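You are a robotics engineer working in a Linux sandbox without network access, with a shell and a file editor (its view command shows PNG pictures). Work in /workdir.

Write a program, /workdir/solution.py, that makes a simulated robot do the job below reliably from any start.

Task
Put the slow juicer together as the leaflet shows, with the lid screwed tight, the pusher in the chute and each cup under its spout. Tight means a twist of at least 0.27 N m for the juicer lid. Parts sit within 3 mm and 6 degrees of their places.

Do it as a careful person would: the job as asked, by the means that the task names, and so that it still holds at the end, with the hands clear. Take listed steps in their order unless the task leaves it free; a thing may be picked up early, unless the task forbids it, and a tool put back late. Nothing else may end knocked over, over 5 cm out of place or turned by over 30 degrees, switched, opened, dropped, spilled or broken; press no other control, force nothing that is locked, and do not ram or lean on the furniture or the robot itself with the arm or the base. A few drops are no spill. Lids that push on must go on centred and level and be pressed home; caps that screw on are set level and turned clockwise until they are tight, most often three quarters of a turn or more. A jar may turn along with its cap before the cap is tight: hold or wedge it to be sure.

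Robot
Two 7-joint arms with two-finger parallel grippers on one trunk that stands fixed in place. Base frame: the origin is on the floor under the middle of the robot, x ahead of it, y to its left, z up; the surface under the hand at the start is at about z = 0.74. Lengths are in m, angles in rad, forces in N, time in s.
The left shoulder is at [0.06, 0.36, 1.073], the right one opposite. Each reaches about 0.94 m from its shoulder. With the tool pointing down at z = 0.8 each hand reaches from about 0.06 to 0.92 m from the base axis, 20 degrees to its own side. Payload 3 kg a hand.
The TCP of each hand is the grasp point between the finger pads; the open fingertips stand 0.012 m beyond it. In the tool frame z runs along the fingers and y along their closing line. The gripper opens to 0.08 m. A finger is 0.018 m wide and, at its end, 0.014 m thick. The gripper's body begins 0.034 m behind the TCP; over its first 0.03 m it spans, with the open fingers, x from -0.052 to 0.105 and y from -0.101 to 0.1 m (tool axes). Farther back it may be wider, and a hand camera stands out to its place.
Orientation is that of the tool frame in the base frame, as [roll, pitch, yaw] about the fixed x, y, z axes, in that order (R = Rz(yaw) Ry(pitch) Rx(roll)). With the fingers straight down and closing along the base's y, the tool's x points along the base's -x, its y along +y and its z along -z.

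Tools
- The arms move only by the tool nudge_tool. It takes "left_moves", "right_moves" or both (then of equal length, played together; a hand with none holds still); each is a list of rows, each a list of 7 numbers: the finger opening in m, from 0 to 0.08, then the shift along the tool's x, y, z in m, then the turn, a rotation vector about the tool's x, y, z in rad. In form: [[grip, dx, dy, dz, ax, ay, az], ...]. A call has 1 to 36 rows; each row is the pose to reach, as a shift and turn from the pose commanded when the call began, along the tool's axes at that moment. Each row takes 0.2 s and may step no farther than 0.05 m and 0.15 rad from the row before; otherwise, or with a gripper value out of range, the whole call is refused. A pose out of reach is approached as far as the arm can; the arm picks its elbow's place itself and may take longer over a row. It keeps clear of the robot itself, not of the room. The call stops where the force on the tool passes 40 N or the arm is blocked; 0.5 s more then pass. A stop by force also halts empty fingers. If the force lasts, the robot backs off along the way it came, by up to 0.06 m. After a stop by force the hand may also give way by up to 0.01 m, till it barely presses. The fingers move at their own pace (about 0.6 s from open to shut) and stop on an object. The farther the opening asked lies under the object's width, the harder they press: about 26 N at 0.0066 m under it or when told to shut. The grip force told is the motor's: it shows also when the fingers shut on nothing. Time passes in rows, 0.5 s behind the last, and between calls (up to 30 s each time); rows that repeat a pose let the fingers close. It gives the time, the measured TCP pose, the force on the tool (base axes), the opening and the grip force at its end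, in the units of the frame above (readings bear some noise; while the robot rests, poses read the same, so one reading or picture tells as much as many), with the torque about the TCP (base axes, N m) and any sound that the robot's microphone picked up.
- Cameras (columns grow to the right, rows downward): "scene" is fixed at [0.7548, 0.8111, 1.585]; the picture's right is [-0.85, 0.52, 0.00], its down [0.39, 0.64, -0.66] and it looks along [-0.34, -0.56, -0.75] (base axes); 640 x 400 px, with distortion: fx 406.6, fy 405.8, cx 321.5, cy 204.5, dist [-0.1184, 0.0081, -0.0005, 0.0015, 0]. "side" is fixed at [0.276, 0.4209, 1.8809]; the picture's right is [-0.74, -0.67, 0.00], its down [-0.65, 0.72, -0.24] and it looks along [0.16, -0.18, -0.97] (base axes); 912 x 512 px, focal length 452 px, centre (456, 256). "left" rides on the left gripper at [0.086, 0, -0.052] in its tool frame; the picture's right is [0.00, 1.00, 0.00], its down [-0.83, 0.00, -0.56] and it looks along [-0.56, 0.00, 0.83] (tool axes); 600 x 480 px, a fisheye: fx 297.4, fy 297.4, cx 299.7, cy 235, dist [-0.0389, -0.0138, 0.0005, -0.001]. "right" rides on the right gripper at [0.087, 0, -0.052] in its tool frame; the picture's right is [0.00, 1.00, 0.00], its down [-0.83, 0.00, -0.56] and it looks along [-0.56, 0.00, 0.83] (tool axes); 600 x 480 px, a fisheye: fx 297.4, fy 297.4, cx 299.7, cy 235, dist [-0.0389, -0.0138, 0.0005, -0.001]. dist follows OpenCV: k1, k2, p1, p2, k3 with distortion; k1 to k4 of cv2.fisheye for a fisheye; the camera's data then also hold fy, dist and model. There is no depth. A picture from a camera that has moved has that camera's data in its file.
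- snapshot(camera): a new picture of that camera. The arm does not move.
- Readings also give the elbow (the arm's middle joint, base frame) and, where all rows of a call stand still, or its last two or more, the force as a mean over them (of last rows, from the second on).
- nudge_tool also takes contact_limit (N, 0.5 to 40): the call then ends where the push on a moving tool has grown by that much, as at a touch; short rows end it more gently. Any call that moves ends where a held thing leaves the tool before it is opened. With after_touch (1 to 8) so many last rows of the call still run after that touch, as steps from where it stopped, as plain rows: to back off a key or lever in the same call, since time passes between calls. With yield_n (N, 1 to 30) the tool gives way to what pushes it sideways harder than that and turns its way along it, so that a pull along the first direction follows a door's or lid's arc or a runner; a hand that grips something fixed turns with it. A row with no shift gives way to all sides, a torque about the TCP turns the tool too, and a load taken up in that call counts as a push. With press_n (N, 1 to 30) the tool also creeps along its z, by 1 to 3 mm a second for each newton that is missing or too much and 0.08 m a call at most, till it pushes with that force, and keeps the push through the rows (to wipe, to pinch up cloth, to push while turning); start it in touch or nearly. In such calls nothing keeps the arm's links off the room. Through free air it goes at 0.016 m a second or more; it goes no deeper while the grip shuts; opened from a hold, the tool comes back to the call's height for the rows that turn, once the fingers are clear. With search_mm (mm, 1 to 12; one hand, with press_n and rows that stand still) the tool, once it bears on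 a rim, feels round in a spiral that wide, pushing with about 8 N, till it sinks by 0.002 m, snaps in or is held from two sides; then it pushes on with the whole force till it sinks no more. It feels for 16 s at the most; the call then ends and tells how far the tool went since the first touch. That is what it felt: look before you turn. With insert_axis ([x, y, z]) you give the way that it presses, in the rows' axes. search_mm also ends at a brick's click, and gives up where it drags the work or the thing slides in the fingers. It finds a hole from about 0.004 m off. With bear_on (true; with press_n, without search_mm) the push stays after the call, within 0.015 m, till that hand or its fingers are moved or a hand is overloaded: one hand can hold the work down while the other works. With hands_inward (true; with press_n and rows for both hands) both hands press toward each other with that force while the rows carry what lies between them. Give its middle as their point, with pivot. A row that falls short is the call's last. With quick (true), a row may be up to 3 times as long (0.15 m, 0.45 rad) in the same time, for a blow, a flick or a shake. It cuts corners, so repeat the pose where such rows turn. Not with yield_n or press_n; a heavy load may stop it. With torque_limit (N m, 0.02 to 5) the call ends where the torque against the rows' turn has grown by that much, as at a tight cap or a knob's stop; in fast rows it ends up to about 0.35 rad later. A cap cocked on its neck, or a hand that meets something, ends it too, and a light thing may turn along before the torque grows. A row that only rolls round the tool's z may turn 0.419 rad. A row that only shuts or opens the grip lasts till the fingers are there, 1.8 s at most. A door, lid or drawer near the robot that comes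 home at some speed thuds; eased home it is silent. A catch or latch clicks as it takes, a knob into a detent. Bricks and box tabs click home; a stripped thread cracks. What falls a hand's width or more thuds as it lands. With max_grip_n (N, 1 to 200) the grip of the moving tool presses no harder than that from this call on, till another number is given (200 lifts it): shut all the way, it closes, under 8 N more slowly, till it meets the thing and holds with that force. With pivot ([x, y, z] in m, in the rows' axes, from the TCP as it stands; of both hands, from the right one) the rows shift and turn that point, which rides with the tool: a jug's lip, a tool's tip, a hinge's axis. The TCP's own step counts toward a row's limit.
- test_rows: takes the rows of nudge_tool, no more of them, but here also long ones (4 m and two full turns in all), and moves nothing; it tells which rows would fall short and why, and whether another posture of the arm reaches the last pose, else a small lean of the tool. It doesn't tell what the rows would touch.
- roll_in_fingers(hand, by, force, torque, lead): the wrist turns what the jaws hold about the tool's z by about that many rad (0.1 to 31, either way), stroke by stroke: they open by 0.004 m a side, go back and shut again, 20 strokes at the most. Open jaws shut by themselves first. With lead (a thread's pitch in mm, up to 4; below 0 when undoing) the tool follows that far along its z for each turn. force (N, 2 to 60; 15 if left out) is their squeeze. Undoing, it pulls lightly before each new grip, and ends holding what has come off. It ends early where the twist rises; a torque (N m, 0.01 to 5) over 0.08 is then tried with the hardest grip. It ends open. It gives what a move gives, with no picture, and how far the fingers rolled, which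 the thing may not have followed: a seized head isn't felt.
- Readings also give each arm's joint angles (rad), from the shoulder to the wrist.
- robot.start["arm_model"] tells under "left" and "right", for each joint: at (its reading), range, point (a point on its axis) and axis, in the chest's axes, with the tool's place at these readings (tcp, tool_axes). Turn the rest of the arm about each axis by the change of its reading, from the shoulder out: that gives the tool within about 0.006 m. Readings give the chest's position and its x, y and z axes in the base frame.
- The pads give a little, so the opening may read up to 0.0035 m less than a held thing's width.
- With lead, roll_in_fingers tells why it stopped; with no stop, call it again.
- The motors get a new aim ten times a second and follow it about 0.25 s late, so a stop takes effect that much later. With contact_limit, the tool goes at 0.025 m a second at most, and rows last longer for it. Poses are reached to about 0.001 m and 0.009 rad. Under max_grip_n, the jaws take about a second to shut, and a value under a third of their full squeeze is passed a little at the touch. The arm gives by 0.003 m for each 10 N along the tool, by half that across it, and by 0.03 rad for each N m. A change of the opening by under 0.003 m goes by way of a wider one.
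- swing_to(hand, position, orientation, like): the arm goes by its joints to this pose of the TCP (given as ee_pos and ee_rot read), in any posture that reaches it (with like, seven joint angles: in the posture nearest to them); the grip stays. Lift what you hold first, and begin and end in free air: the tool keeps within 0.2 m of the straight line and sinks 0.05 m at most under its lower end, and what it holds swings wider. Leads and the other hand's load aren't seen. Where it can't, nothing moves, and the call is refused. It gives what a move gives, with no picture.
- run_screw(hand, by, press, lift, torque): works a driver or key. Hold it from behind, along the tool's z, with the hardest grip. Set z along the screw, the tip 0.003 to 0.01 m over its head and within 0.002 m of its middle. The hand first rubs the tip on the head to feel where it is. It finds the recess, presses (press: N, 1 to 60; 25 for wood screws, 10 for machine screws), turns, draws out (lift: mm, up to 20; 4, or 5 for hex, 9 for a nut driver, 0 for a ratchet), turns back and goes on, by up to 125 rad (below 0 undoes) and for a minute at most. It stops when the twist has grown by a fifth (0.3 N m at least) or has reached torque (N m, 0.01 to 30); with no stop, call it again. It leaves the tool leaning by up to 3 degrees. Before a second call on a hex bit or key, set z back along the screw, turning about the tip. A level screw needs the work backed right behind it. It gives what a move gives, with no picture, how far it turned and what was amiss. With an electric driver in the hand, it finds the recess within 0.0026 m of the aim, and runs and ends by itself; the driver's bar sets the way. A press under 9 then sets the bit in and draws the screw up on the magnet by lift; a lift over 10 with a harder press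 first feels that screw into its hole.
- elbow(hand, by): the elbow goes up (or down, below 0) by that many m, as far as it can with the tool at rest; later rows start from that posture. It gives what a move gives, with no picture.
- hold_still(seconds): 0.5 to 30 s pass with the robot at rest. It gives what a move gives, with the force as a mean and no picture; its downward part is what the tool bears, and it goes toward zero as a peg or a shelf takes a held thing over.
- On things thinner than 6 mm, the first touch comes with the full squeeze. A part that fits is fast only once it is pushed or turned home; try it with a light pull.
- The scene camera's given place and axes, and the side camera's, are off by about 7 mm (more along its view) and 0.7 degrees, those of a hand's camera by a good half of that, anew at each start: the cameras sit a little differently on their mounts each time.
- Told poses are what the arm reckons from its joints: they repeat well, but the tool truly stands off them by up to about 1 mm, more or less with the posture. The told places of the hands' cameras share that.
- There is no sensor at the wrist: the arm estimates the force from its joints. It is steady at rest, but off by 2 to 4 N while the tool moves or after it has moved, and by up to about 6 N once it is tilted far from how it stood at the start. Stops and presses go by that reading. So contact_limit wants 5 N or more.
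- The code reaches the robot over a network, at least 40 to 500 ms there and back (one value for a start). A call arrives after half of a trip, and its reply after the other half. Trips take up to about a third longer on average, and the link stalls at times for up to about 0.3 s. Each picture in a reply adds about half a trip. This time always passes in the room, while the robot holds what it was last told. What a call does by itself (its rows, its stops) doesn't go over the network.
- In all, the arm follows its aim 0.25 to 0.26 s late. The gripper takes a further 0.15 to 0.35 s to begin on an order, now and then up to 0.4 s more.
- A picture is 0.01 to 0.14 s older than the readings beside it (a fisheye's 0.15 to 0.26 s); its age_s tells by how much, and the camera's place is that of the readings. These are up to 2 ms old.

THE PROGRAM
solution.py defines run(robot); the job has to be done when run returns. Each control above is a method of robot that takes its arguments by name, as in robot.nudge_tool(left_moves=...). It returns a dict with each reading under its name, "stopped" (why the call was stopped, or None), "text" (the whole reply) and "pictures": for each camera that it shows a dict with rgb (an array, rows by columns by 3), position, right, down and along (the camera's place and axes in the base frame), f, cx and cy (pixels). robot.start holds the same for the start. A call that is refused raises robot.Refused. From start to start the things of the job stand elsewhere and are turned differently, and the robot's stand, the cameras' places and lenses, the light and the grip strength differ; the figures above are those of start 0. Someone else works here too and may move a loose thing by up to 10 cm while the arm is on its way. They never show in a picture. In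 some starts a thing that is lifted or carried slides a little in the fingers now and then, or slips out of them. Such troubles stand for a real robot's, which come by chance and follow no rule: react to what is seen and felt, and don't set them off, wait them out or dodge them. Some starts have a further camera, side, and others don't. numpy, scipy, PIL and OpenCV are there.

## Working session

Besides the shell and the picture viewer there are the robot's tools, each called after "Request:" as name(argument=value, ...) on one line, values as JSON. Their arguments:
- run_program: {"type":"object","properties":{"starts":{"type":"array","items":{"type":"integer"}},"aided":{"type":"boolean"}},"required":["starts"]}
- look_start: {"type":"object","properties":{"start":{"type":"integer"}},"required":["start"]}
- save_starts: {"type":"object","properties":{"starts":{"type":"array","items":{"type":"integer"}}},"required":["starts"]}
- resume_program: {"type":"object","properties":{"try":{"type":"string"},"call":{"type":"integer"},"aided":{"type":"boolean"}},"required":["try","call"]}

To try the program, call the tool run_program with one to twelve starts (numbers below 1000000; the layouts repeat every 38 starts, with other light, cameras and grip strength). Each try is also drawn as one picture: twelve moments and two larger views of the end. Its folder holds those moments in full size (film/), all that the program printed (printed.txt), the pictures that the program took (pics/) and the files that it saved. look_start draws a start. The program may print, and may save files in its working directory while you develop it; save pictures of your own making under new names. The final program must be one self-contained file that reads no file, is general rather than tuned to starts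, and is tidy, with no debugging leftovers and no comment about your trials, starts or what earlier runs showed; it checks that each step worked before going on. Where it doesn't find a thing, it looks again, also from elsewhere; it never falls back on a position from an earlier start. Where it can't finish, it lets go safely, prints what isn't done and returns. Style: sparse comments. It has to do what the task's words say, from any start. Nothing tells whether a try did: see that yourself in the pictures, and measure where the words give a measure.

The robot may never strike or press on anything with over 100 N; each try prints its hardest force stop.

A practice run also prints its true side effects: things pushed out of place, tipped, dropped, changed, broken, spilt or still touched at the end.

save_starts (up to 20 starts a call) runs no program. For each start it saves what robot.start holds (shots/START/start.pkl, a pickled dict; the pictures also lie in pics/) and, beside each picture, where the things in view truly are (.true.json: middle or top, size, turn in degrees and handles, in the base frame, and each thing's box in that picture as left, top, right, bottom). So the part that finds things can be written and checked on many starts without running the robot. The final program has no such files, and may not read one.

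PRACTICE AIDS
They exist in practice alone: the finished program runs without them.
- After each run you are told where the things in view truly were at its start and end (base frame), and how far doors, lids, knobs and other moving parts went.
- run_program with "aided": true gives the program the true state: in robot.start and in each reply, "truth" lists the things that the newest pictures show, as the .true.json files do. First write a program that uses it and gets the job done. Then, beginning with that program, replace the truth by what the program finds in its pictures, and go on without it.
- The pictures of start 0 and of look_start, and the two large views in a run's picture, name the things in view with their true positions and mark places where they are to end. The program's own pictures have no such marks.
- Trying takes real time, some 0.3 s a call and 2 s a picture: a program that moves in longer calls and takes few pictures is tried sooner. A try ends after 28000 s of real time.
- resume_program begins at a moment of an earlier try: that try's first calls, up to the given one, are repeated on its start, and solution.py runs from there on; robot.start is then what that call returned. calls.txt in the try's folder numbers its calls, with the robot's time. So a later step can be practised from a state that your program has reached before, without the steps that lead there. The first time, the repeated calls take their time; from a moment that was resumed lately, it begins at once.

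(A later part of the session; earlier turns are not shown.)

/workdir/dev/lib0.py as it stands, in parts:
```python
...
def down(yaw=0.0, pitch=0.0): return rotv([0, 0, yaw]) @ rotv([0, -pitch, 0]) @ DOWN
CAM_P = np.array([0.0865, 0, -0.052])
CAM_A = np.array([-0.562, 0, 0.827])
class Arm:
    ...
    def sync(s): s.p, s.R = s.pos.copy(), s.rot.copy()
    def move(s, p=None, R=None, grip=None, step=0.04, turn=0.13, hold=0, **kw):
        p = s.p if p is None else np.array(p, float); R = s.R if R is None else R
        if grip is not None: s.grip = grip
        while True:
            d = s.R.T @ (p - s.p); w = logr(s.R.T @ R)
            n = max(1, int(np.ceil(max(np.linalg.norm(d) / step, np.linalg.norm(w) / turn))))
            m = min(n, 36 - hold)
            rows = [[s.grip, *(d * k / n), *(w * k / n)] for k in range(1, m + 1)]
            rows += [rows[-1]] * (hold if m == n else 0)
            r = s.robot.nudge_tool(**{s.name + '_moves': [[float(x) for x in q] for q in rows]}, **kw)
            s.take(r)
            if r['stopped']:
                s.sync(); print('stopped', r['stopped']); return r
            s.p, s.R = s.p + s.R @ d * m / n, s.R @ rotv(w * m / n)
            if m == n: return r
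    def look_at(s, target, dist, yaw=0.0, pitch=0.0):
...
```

Request:
run_program(starts=[0], aided=true)

```text
start 0: the program ran to its end; ended at 24 s after 25 calls; force stops 0; side effects: none; picture: runs/002_start0/film.png
truly, at the start (base frame, m): juice cup middle [0.412, 0.205, 0.779], turned 163.0 degrees; pulp cup middle [0.461, -0.335, 0.784], turned 4.0 degrees; juicer bowl middle [0.587, 0.519, 0.777], turned -108.0 degrees; shaft seal middle [0.597, -0.292, 0.756], turned -62.0 degrees; wiper cage middle [0.397, 0.506, 0.782], turned -108.0 degrees; sieve basket middle [0.401, 0.344, 0.789], turned -49.0 degrees; auger middle [0.689, -0.273, 0.782], turned -69.0 degrees; pusher middle [0.365, -0.332, 0.774], turned -109.0 degrees; juicer lid middle [0.544, -0.14, 0.804], turned 81.0 degrees; slow juicer base middle [0.565, 0.1, 0.808], turned -90.0 degrees; juicer lid board middle [0.519, -0.182, 0.745], turned -93.0 degrees; juicer basket board middle [0.518, 0.414, 0.745], turned -97.0 degrees; bearing block middle [0.845, 0.377, 1.419], turned -90.0 degrees; slow juicer leaflet middle [0.83, 0.117, 0.873], turned -95.0 degrees
truly, at the end (base frame, m): juice cup middle [0.412, 0.205, 0.779], turned 163.0 degrees; pulp cup middle [0.461, -0.335, 0.784], turned 4.0 degrees; juicer bowl middle [0.587, 0.519, 0.777], turned -108.0 degrees; shaft seal middle [0.597, -0.292, 0.756], turned -62.0 degrees; wiper cage middle [0.397, 0.506, 0.782], turned -108.0 degrees; sieve basket middle [0.401, 0.344, 0.789], turned -49.0 degrees; auger middle [0.689, -0.273, 0.782], turned -69.0 degrees; pusher middle [0.365, -0.332, 0.774], turned -109.0 degrees; juicer lid middle [0.544, -0.14, 0.804], turned 81.0 degrees; slow juicer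 leaflet middle [0.83, 0.117, 0.873], turned -95.0 degrees; slow juicer base middle [0.565, 0.1, 0.808], turned -90.0 degrees; juicer lid board middle [0.519, -0.182, 0.745], turned -93.0 degrees; juicer basket board middle [0.518, 0.414, 0.745], turned -97.0 degrees
82, 0.745], 'size': [0.26, 0.3, 0.011], 'yaw': -93.0, 'tilt': 0, 'foot_top_z': [0.74, 0.751]}, {'name': 'juicer basket board', 'centre': [0.518, 0.414, 0.745], 'size': [0.26, 0.3, 0.011], 'yaw': -97.0, 'tilt': 0, 'foot_top_z': [0.74, 0.751]}, {'name': 'bearing block', 'centre': [0.845, 0.377, 1.419], 'size': [0.028, 0.018, 0.017], 'yaw': -90.0, 'tilt': 0, 'foot_top_z': [1.411, 1.428]}, {'name': 'slow juicer leaflet', 'centre': [0.83, 0.117, 0.873], 'size': [0.42, 0.193, 0.265], 'yaw': -95.0, 'tilt': 0, 'foot_top_z': [0.74, 1.005]}]
clock: 2.4
left_ee_pos: [0.5056, 0.3927, 1.1627]
left_ee_rot: [3.141, 0.0, -3.142]
left_ft_force: [-0.3, -0.8, -0.4]
left_ft_torque: [-0.01, 0.02, 0.07]
left_gripper_width: 0.08
left_finger_force: 0.0
left_joint angles: [-0.012, -0.358, -0.052, 2.211, -0.019, 1.288, -0.056]
left_elbow: [0.0271, 0.3641, 1.3979]
right_ee_pos: [0.4499, -0.4009, 1.1198]
right_ee_rot: [3.138, 0.002, -3.14]
right_ft_force: [0.9, 0.4, -0.5]
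right_ft_torque: [-0.09, 0.25, 0.06]
right_gripper_width: 0.08
right_finger_force: 0.0
right_joint angles: [0.209, -0.538, -0.274, 2.454, -0.145, 1.211, 0.021]
right_elbow: [-0.027, -0.401, 1.385]
right joints allow a turn about the tool's z of: [3.142, -4.538]
chest position: [0.0001, 0.0002, 1.0731]
chest axes: [[1.0, -0.0001, -0.0001], [0.0001, 1.0, -0.0002], [0.0001, 0.0002, 1.0]]
['stopped', 'text', 'clock', 'left_ee_pos', 'left_ee_rot', 'left_ft_force', 'left_ft_torque', 'left_gripper_width', 'left_finger_force', 'left_joint angles', 'left_elbow', 'right_ee_pos', 'right_ee_rot', 'right_ft_force', 'right_ft_torque', 'right_gripper_width', 'right_finger_force', 'right_joint angles', 'right_elbow', "right joints allow a turn about the tool's z of", 'chest position', 'chest axes', 'truth', 'pictures'] []
[0.0001 0.0005 0.001 ] [-0.0044  0.0014  0.0028] 5.9 []
[-0.0002  0.0016  0.0011] [-0.0016 -0.0009  0.0024] 7.2 []
[0.0026 0.0439 0.0008] [-0.0054  0.0015  0.0006] 9.0 []
[9.600e-03 1.389e-01 1.000e-04] [-0.0054  0.0015  0.0006] 10.6 []
[ 0.0096  0.1388 -0.001 ] [-0.0065 -0.0004  0.0004] 13.0 []
[ 0.01    0.1396 -0.0003] [-0.0016  0.0001  0.0034] 14.3 []
[ 0.0101  0.1392 -0.0006] [-0.0054  0.0015  0.0006] 16.3 []
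[ 0.0101  0.1395 -0.0004] [-0.0034  0.0013  0.001 ] 17.7 []
[ 0.0097  0.1393 -0.0004] [-0.0018 -0.0019 -0.0013] 20.0 []
[ 0.0099  0.1401 -0.0004] [ 0.0004 -0.002  -0.0013] 21.4 []
[ 0.0097  0.1392 -0.0004] [ 0.0004 -0.002  -0.0013] 22.8 []
[ 0.0103  0.1391 -0.0005] [ 0.0006 -0.0001 -0.0013] 24.2 []
taken
```

```bash
cd /workdir; ls -R runs/002_start0 | head -60; cat runs/002_start0/calls.txt | cut -c1-250 | head -30
```

```text
runs/002_start0:
calls.txt
film
film.png
leaf.pkl
pics
printed.txt
solution.py

runs/002_start0/film:
00_0s.png
01_0s.png
02_6s.png
03_6s.png
04_6s.png
05_13s.png
06_13s.png
07_20s.png
08_20s.png
09_20s.png
10_24s.png
11_24s.png

runs/002_start0/pics:
000_left.json
000_left.png
000_right.json
000_right.png
000_scene.json
000_scene.png
000_side.json
000_side.png
004_left.json
004_left.png
006_left.json
006_left.png
008_left.json
008_left.png
010_left.json
010_left.png
013_left.json
013_left.png
015_left.json
015_left.png
017_left.json
017_left.png
019_left.json
019_left.png
022_left.json
022_left.png
024_left.json
024_left.png
026_left.json
026_left.png
028_left.json
028_left.png
1 2.4 s nudge_tool
2 5.9 s nudge_tool
3 6.0 s snapshot
4 7.2 s nudge_tool
5 7.2 s snapshot
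6 9.0 s nudge_tool
7 9.0 s snapshot
8 10.6 s nudge_tool
9 10.7 s snapshot
10 13.0 s nudge_tool
11 13.1 s snapshot
12 14.3 s nudge_tool
13 14.3 s snapshot
14 16.3 s nudge_tool
15 16.4 s snapshot
16 17.7 s nudge_tool
17 17.8 s snapshot
18 20.0 s nudge_tool
19 20.0 s snapshot
20 21.4 s nudge_tool
21 21.4 s snapshot
22 22.8 s nudge_tool
23 22.9 s snapshot
24 24.2 s nudge_tool
25 24.2 s snapshot
```

View /workdir/runs/002_start0/film.png

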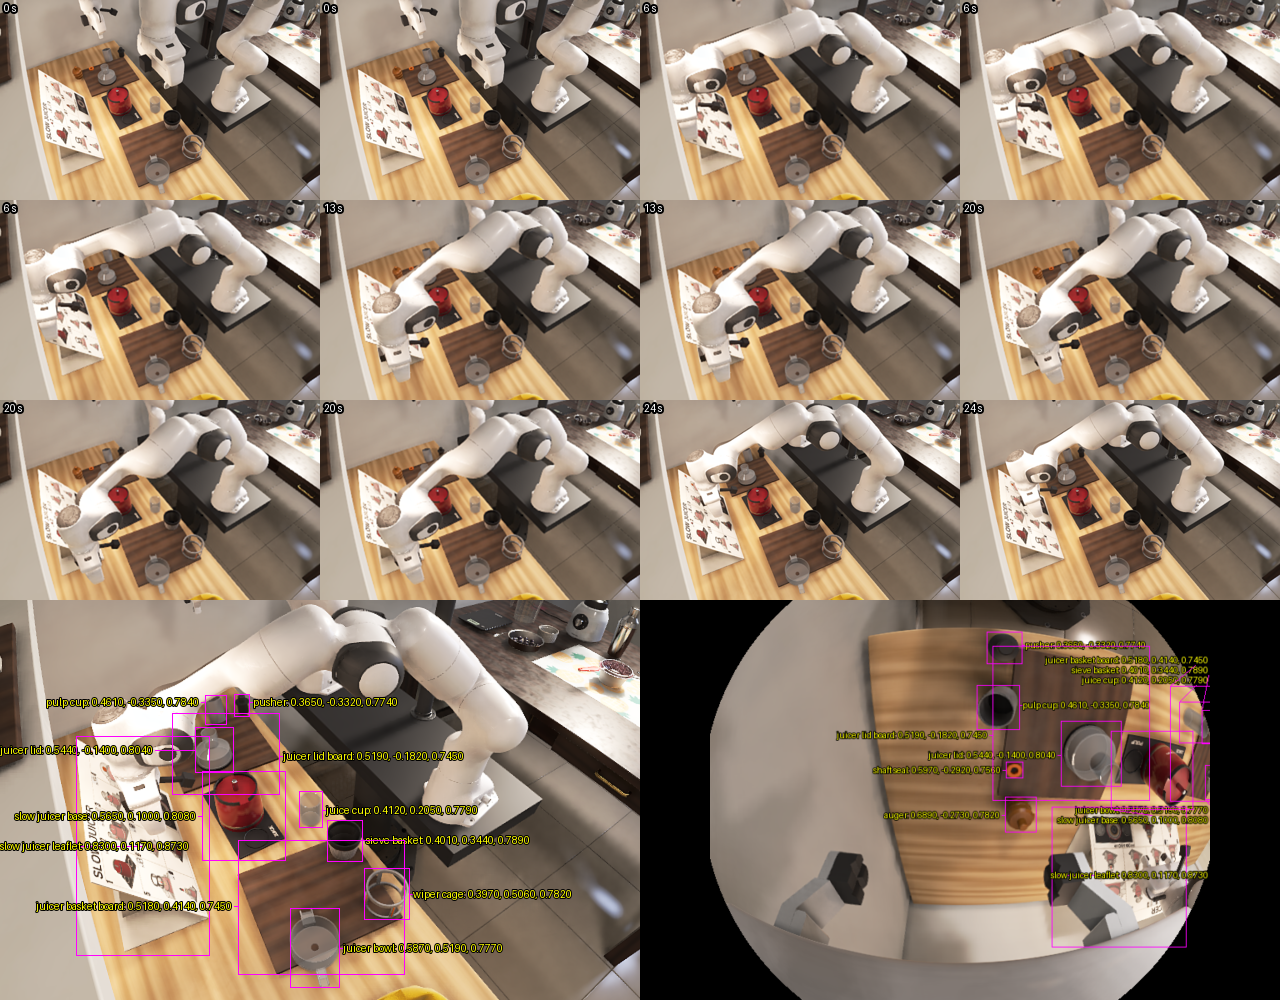

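```bash
cd /workdir; cat > dev/mont.py <<'EOF'
import sys, cv2, numpy as np
def mont(ims, cols, out, scale=1.0):
    h=max(i.shape[0] for i in ims); w=max(i.shape[1] for i in ims)
    rows=(len(ims)+cols-1)//cols
    M=np.zeros((rows*h,cols*w,3),np.uint8)
    for k,i in enumerate(ims): M[k//cols*h:k//cols*h+i.shape[0],k%cols*w:k%cols*w+i.shape[1]]=i
    if scale!=1: M=cv2.resize(M,None,fx=scale,fy=scale,interpolation=cv2.INTER_CUBIC if scale>1 else cv2.INTER_AREA)
    cv2.imwrite(out,M)
if __name__=='__main__':
    out,cols,scale=sys.argv[1],int(sys.argv[2]),float(sys.argv[3])
    ims=[]
    for f in sys.argv[4:]:
        i=cv2.imread(f)
        if 'left' in f or 'right' in f: i=np.ascontiguousarray(i[::-1,::-1])
        cv2.putText(i,f.split('/')[-1],(5,15),0,0.5,(0,255,0),1)
        ims.append(i)
    mont(ims,cols,out,scale)
EOF
P=runs/002_start0/pics; python3 dev/mont.py v/a.png 2 1.5 $P/004_left.png $P/006_left.png $P/010_left.png $P/017_left.png;  python3 dev/mont.py v/b.png 2 1.5 $P/019_left.png $P/024_left.png $P/026_left.png $P/028_left.png
```

```text
(no output)
```

View /workdir/v/a.png

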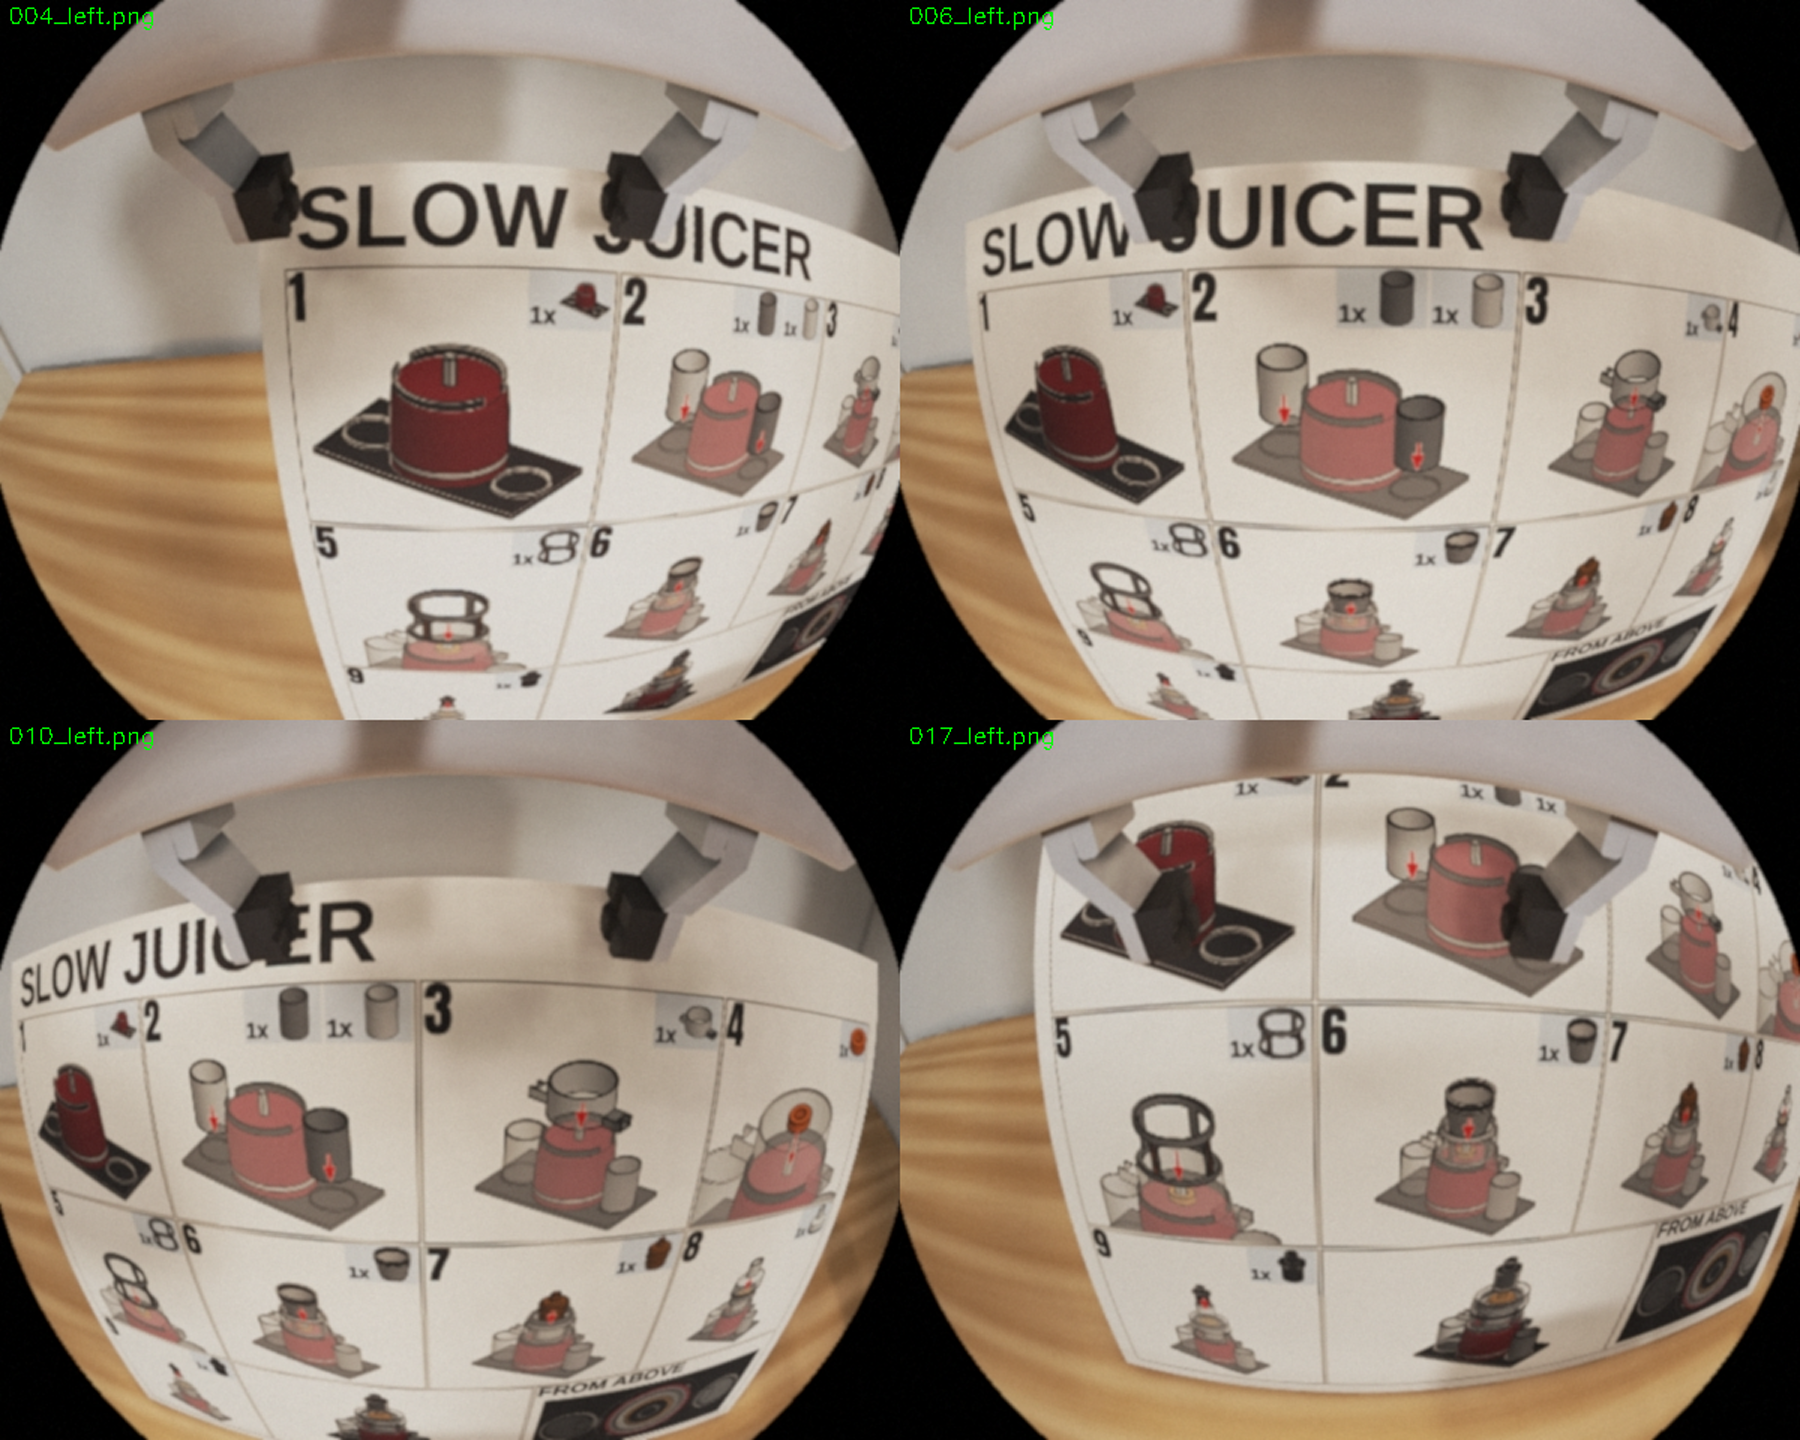

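View /workdir/v/b.png

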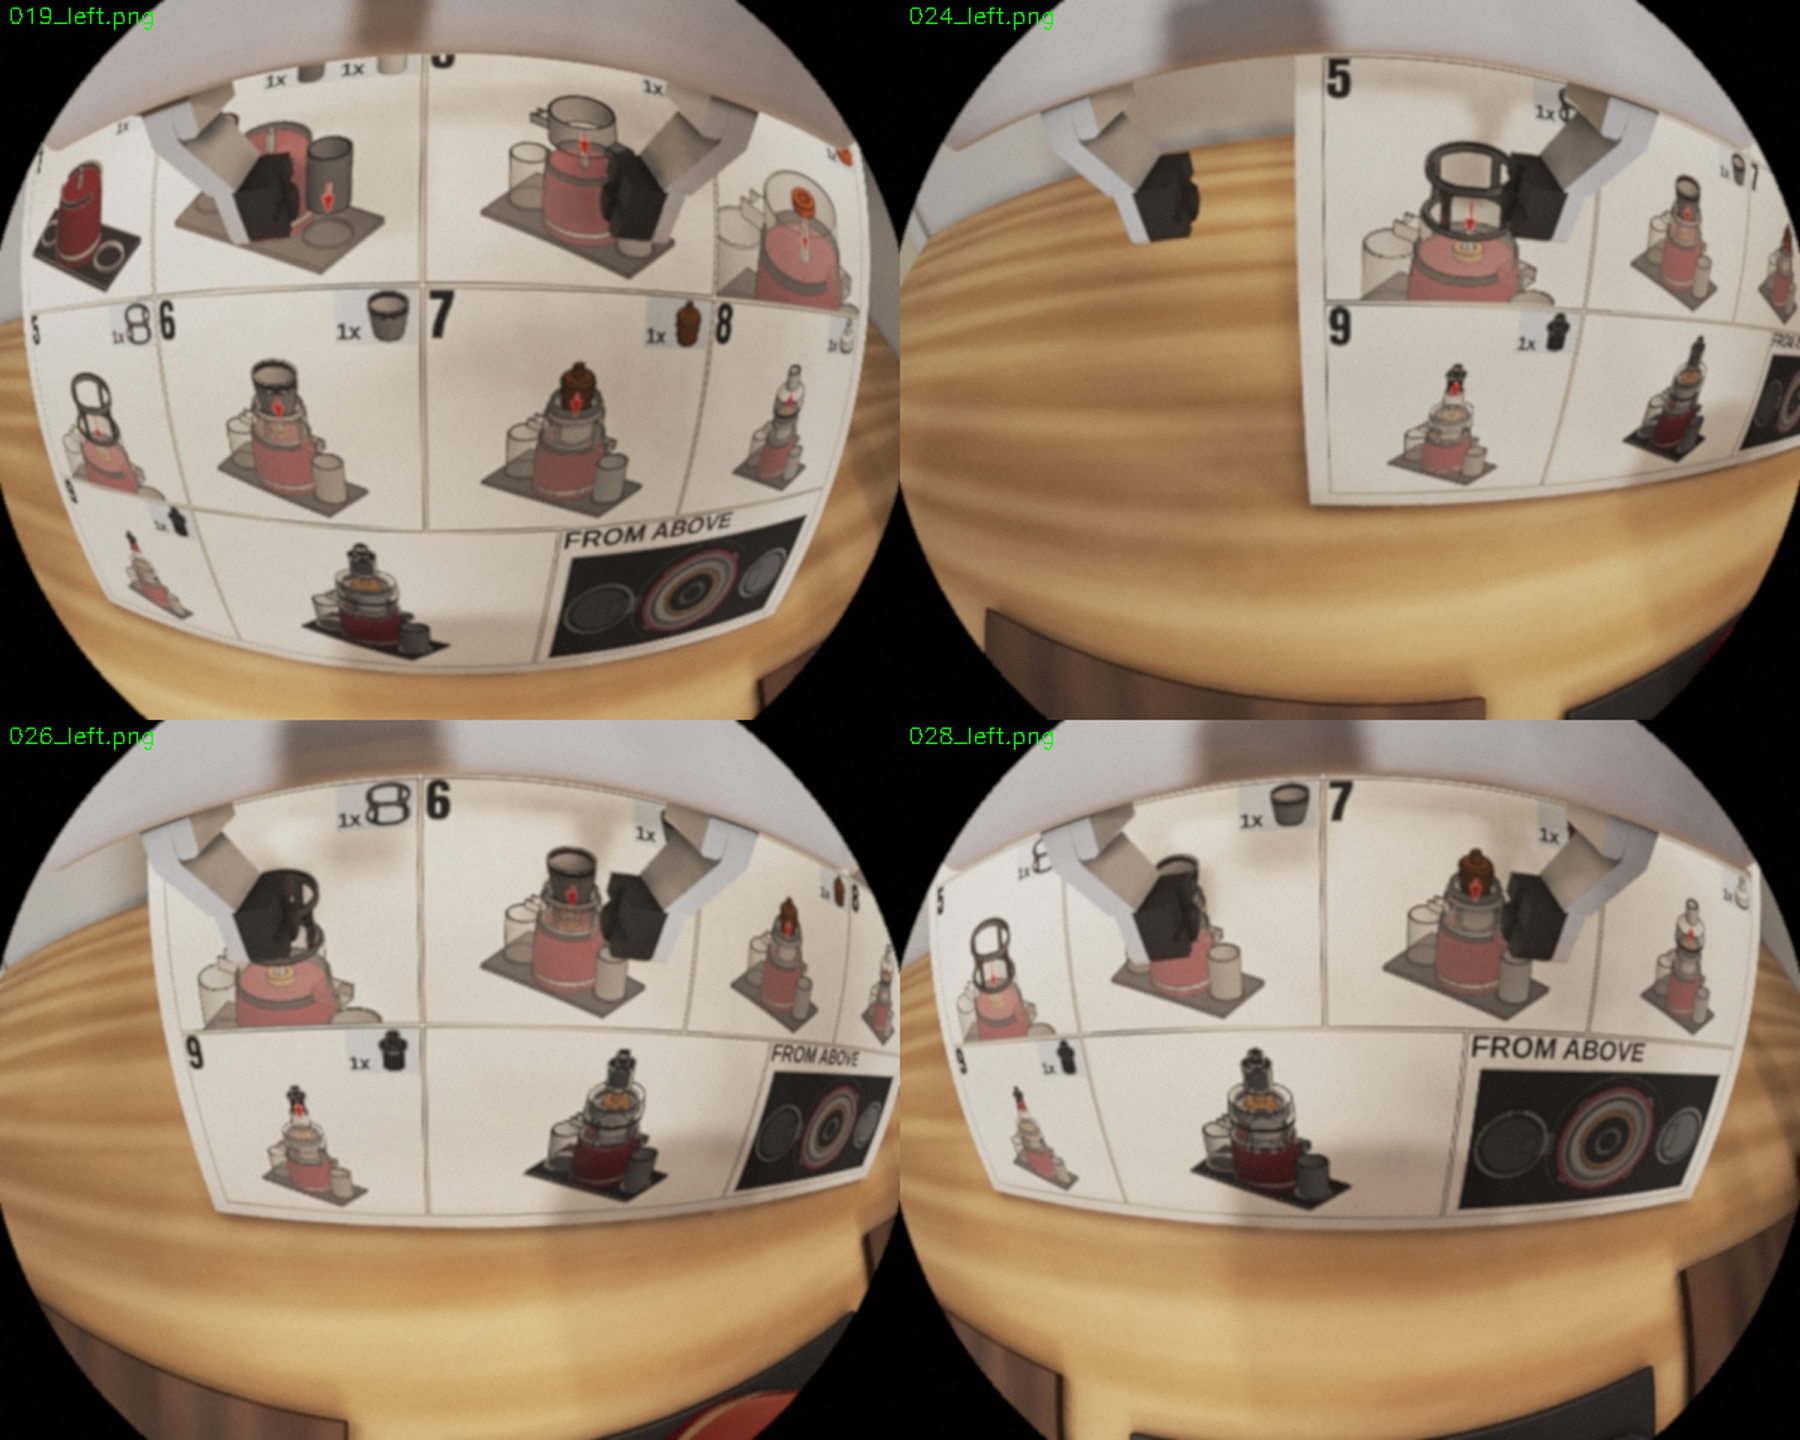

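```bash
cd /workdir; python3 - <<'EOF'
s=open('dev/lib0.py').read()
s=s.replace("""            if m == n: return r""","""            if np.linalg.norm(s.p - s.pos) > 0.006 and not kw:
                print('short', np.round(s.p - s.pos, 3), r['text'][:300]); s.sync(); return r
            if m == n: return r""")
open('dev/lib0.py','w').write(s)
EOF
cat > dev/e2.py <<'EOF'
def run(robot):
    L, R = Arm(robot, 'left'), Arm(robot, 'right')
    T = {t['name']: t for t in robot.start['truth']}
    n = 0
    def orbit(A, name, views):
        c = np.array(T[name]['centre']); top = T[name]['foot_top_z'][1]
        if name == 'slow juicer base': c[2] = 0.845
        for yaw, pitch, dist in views:
            Rm = down(yaw, pitch)
            p = c - Rm @ (CAM_A * dist + CAM_P)
            A.move([A.p[0], A.p[1], max(A.p[2], 0.95)])
            A.move([p[0], p[1], max(p[2], 0.95)], Rm)
            A.move(p, hold=1)
            robot.snapshot(camera=A.name)
            print(name, yaw, pitch, dist, np.round(A.pos, 3))
    R.move([0.4, -0.45, 1.12])
    orbit(L, 'juicer bowl', [(0, -0.5, 0.17), (0, 0, 0.17), (-0.8, 0.3, 0.17), (0.8, 0.3, 0.17), (1.57, 0.3, 0.17), (-1.57, 0.3, 0.18), (0.0, 0.45, 0.2)])
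    orbit(L, 'wiper cage', [(0, -0.5, 0.17), (0, 0, 0.17), (-1.57, 0.5, 0.18)])
    orbit(L, 'sieve basket', [(0, -0.5, 0.17), (0, 0, 0.17), (0.8, 0.3, 0.19)])
    orbit(L, 'juice cup', [(0, -0.5, 0.17), (0, 0, 0.17), (-0.5, 0.3, 0.2)])
    orbit(L, 'slow juicer base', [(0, -0.5, 0.19), (0, 0, 0.17), (0, 0.3, 0.19), (-1.57, 0.3, 0.19), (-0.8, 0.0, 0.17)])
    L.move([0.45, 0.45, 1.1], down())
    orbit(R, 'slow juicer base', [(1.57, 0.3, 0.21)])
    orbit(R, 'juicer lid', [(0, -0.5, 0.19), (0, 0, 0.19), (0, 0.4, 0.2), (-0.8, 0.4, 0.2)])
    orbit(R, 'shaft seal', [(0, -0.5, 0.14), (0, 0, 0.14)])
    orbit(R, 'auger', [(0, -0.5, 0.17), (0, 0, 0.17), (0, 0.45, 0.18), (1.2, 0.6, 0.17)])
    orbit(R, 'pusher', [(0, -0.5, 0.17), (0, 0, 0.17), (1.57, 0.6, 0.17)])
    orbit(R, 'pulp cup', [(0, 0, 0.17), (1.57, 0.4, 0.19)])
    R.move([0.4, -0.45, 1.12], down())
EOF
cat dev/lib0.py dev/e2.py > solution.py
```

```text
(no output)
```

Request:
run_program(starts=[0], aided=true)

```text
start 0: the program ran to its end; ended at 185 s after 151 calls; force stops 0; side effects: none; picture: runs/003_start0/film.png
truly, at the start (base frame, m): juice cup middle [0.412, 0.205, 0.779], turned 163.0 degrees; pulp cup middle [0.461, -0.335, 0.784], turned 4.0 degrees; juicer bowl middle [0.587, 0.519, 0.777], turned -108.0 degrees; shaft seal middle [0.597, -0.292, 0.756], turned -62.0 degrees; wiper cage middle [0.397, 0.506, 0.782], turned -108.0 degrees; sieve basket middle [0.401, 0.344, 0.789], turned -49.0 degrees; auger middle [0.689, -0.273, 0.782], turned -69.0 degrees; pusher middle [0.365, -0.332, 0.774], turned -109.0 degrees; juicer lid middle [0.544, -0.14, 0.804], turned 81.0 degrees; slow juicer base middle [0.565, 0.1, 0.808], turned -90.0 degrees; juicer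 lid board middle [0.519, -0.182, 0.745], turned -93.0 degrees; juicer basket board middle [0.518, 0.414, 0.745], turned -97.0 degrees; bearing block middle [0.845, 0.377, 1.419], turned -90.0 degrees; slow juicer leaflet middle [0.83, 0.117, 0.873], turned -95.0 degrees
truly, at the end (base frame, m): juice cup middle [0.412, 0.205, 0.779], turned 163.0 degrees; pulp cup middle [0.461, -0.335, 0.784], turned 4.0 degrees; juicer bowl middle [0.587, 0.519, 0.777], turned -108.0 degrees; shaft seal middle [0.597, -0.292, 0.756], turned -62.0 degrees; wiper cage middle [0.397, 0.506, 0.782], turned -108.0 degrees; sieve basket middle [0.401, 0.344, 0.789], turned -49.0 degrees; auger middle [0.689, -0.273, 0.782], turned -69.0 degrees; pusher middle [0.365, -0.332, 0.774], turned -109.0 degrees; juicer lid middle [0.544, -0.14, 0.804], turned 81.0 degrees; juicer basket board middle [0.518, 0.414, 0.745], turned -97.0 degrees
juicer bowl 0 -0.5 0.17 [0.621 0.519 0.859]
juicer bowl 0 0 0.17 [0.578 0.519 0.866]
juicer bowl -0.8 0.3 0.17 [0.562 0.543 0.859]
juicer bowl 0.8 0.3 0.17 [0.563 0.494 0.858]
juicer bowl 1.57 0.3 0.17 [0.587 0.484 0.859]
juicer bowl -1.57 0.3 0.18 [0.587 0.561 0.864]
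juicer bowl 0.0 0.45 0.2 [0.514 0.518 0.867]
wiper cage 0 -0.5 0.17 [0.432 0.505 0.864]
wiper cage 0 0 0.17 [0.389 0.506 0.871]
wiper cage -1.57 0.5 0.18 [0.398 0.564 0.86 ]
sieve basket 0 -0.5 0.17 [0.435 0.344 0.871]
sieve basket 0 0 0.17 [0.392 0.344 0.878]
sieve basket 0.8 0.3 0.19 [0.366 0.307 0.884]
juice cup 0 -0.5 0.17 [0.446 0.204 0.861]
juice cup 0 0 0.17 [0.403 0.205 0.867]
juice cup -0.5 0.3 0.2 [0.361 0.232 0.88 ]
slow juicer base 0 -0.5 0.19 [0.598 0.1   0.948]
slow juicer base 0 0 0.17 [0.556 0.1   0.934]
slow juicer base 0 0.3 0.19 [0.514 0.1   0.94 ]
slow juicer base -1.57 0.3 0.19 [0.566 0.15  0.939]
slow juicer base -0.8 0.0 0.17 [0.559 0.106 0.934]
slow juicer base 1.57 0.3 0.21 [0.565 0.033 0.951]
juicer lid 0 -0.5 0.19 [ 0.577 -0.14   0.906]
juicer lid 0 0 0.19 [ 0.524 -0.14   0.909]
juicer lid 0 0.4 0.2 [ 0.477 -0.14   0.899]
juicer lid -0.8 0.4 0.2 [ 0.497 -0.092  0.898]
shaft seal 0 -0.5 0.14 [ 0.634 -0.292  0.808]
shaft seal 0 0 0.14 [ 0.605 -0.292  0.82 ]
auger 0 -0.5 0.17 [ 0.723 -0.273  0.864]
auger 0 0 0.17 [ 0.68  -0.274  0.871]
auger 0 0.45 0.18 [ 0.634 -0.273  0.863]
auger 1.2 0.6 0.17 [ 0.669 -0.327  0.85 ]
pusher 0 -0.5 0.17 [ 0.4   -0.332  0.856]
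pusher 0 0 0.17 [ 0.356 -0.332  0.863]
pusher 1.57 0.6 0.17 [ 0.365 -0.391  0.842]
pulp cup 0 0 0.17 [ 0.452 -0.336  0.873]
pulp cup 1.57 0.4 0.19 [ 0.461 -0.395  0.873]
```

```bash
cd /workdir; cat > dev/geo.py <<'EOF'
import numpy as np, cv2, json, glob, pickle
def load(f):
    d=json.load(open(f[:-4]+'.json'))
    for k in ('position','right','down','along','dist'):
        if k in d: d[k]=np.array(d[k],float)
    d['rgb']=cv2.imread(f)[:,:,::-1].copy(); d['file']=f
    return d
def runpics(run):
    return [load(f) for f in sorted(glob.glob(f'{run}/pics/*.png')) if not f.split('/')[-1].startswith('000')]
def project(c,P):
    P=np.asarray(P,float); Q=(P-c['position'])@np.array([c['right'],c['down'],c['along']]).T
    x,y,z=Q[...,0],Q[...,1],Q[...,2]
    if c.get('model')=='fisheye':
        r=np.hypot(x,y)+1e-12; t=np.arctan2(r,z); k=c['dist']; t2=t*t
        s=t*(1+t2*(k[0]+t2*(k[1]+t2*(k[2]+t2*k[3]))))/r
        x,y=x*s,y*s
    else:
        x,y=x/z,y/z
        if 'dist' in c:
            k1,k2,p1,p2,k3=c['dist']; r2=x*x+y*y; s=1+r2*(k1+r2*(k2+r2*k3))
            x,y=x*s+2*p1*x*y+p2*(r2+2*x*x),y*s+p1*(r2+2*y*y)+2*p2*x*y
    return np.stack([c['cx']+c['f']*x,c['cy']+c.get('fy',c['f'])*y],-1)
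def virt(c,target,half=0.075,n=450):
    """pinhole view toward the target with z up"""
    a=np.array(target)-c['position']; D=np.linalg.norm(a); a/=D
    r=np.cross(a,[0,0,1.0])
    if np.linalg.norm(r)<0.3: r=-c['right']-a*(-c['right']@a)
    r/=np.linalg.norm(r); d=np.cross(a,r)
    g=(np.arange(n)-(n-1)/2)*2*half/n
    P=np.array(target)+g[None,:,None]*r+g[:,None,None]*d
    uv=project(c,P).astype(np.float32)
    im=cv2.remap(c['rgb'],uv[...,0],uv[...,1],cv2.INTER_CUBIC)
    return dict(position=c['position'],right=r,down=d,along=a,f=D*n/2/half,cx=(n-1)/2,cy=(n-1)/2,rgb=im)
EOF
cat > dev/s1.py <<'EOF'
import sys; sys.path.insert(0,'dev')
from geo import *; from mont import mont
P=runpics('runs/003_start0')
G={'bowl':([0.587,0.519,0.777],range(0,7),0.095),'cage':([0.397,0.506,0.782],range(7,10),0.07),'sieve':([0.401,0.344,0.789],range(10,13),0.07),'jcup':([0.412,0.205,0.779],range(13,16),0.06),
'base':([0.565,0.1,0.845],range(16,22),0.1),'lid':([0.544,-0.14,0.804],range(22,26),0.08),'seal':([0.597,-0.292,0.756],range(26,28),0.03),'auger':([0.689,-0.273,0.782],range(28,32),0.06),'pusher':([0.365,-0.332,0.774],range(32,35),0.05),'pcup':([0.461,-0.335,0.784],range(35,37),0.06)}
if __name__=='__main__':
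    ims=[]
    for n in sys.argv[2:]:
        c,idx,h=G[n]
        ims+=[virt(P[i],c,h,480)['rgb'][:,:,::-1] for i in idx]
    mont(ims,4 if len(ims)>6 else 3,sys.argv[1])
EOF
python3 dev/s1.py v/a.png bowl; python3 dev/s1.py v/b.png base
```

```text
(no output)
```

View /workdir/v/a.png

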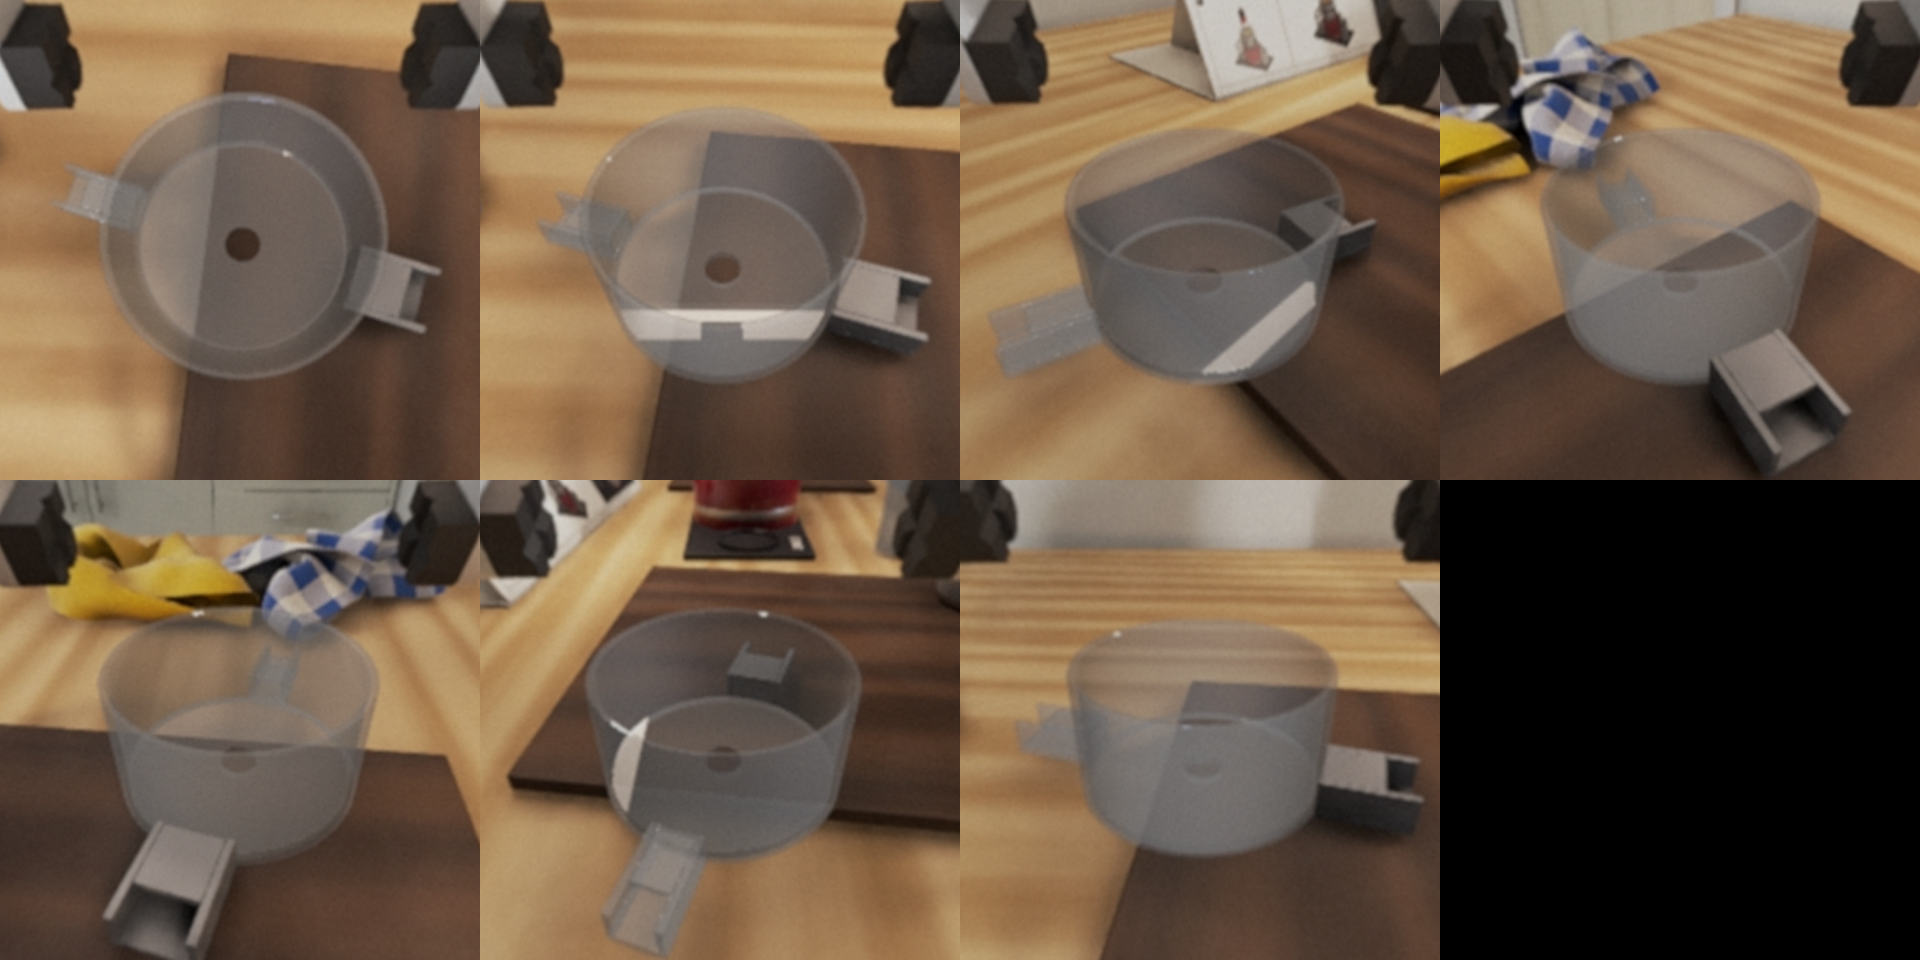

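View /workdir/v/b.png

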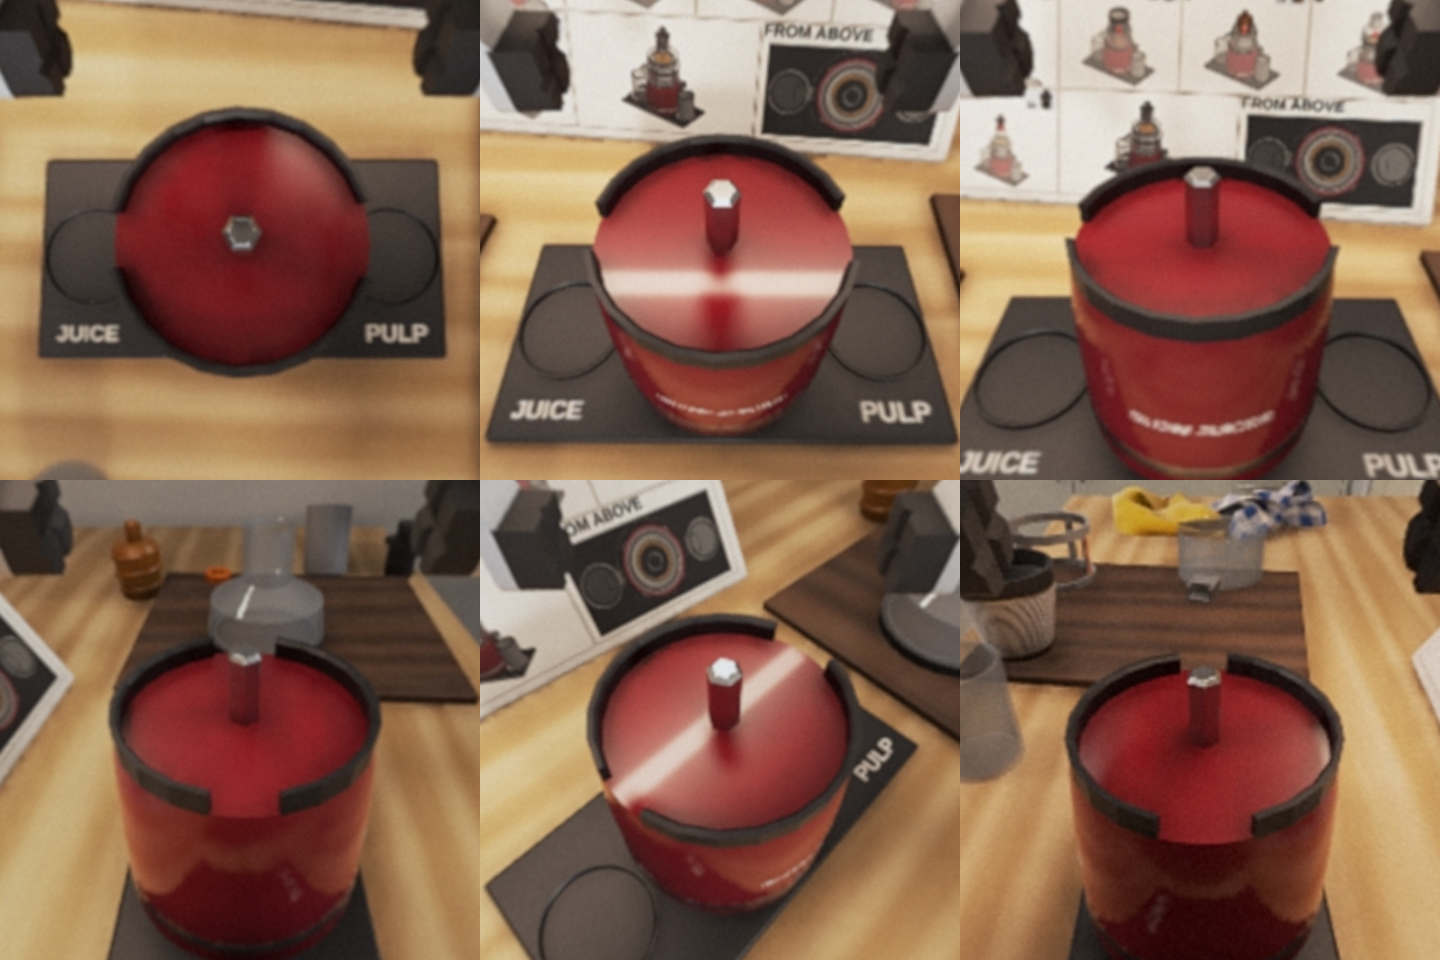

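```bash
cd /workdir; python3 dev/s1.py v/a.png cage sieve jcup seal; python3 dev/s1.py v/b.png lid auger pusher
```

```text
(no output)
```

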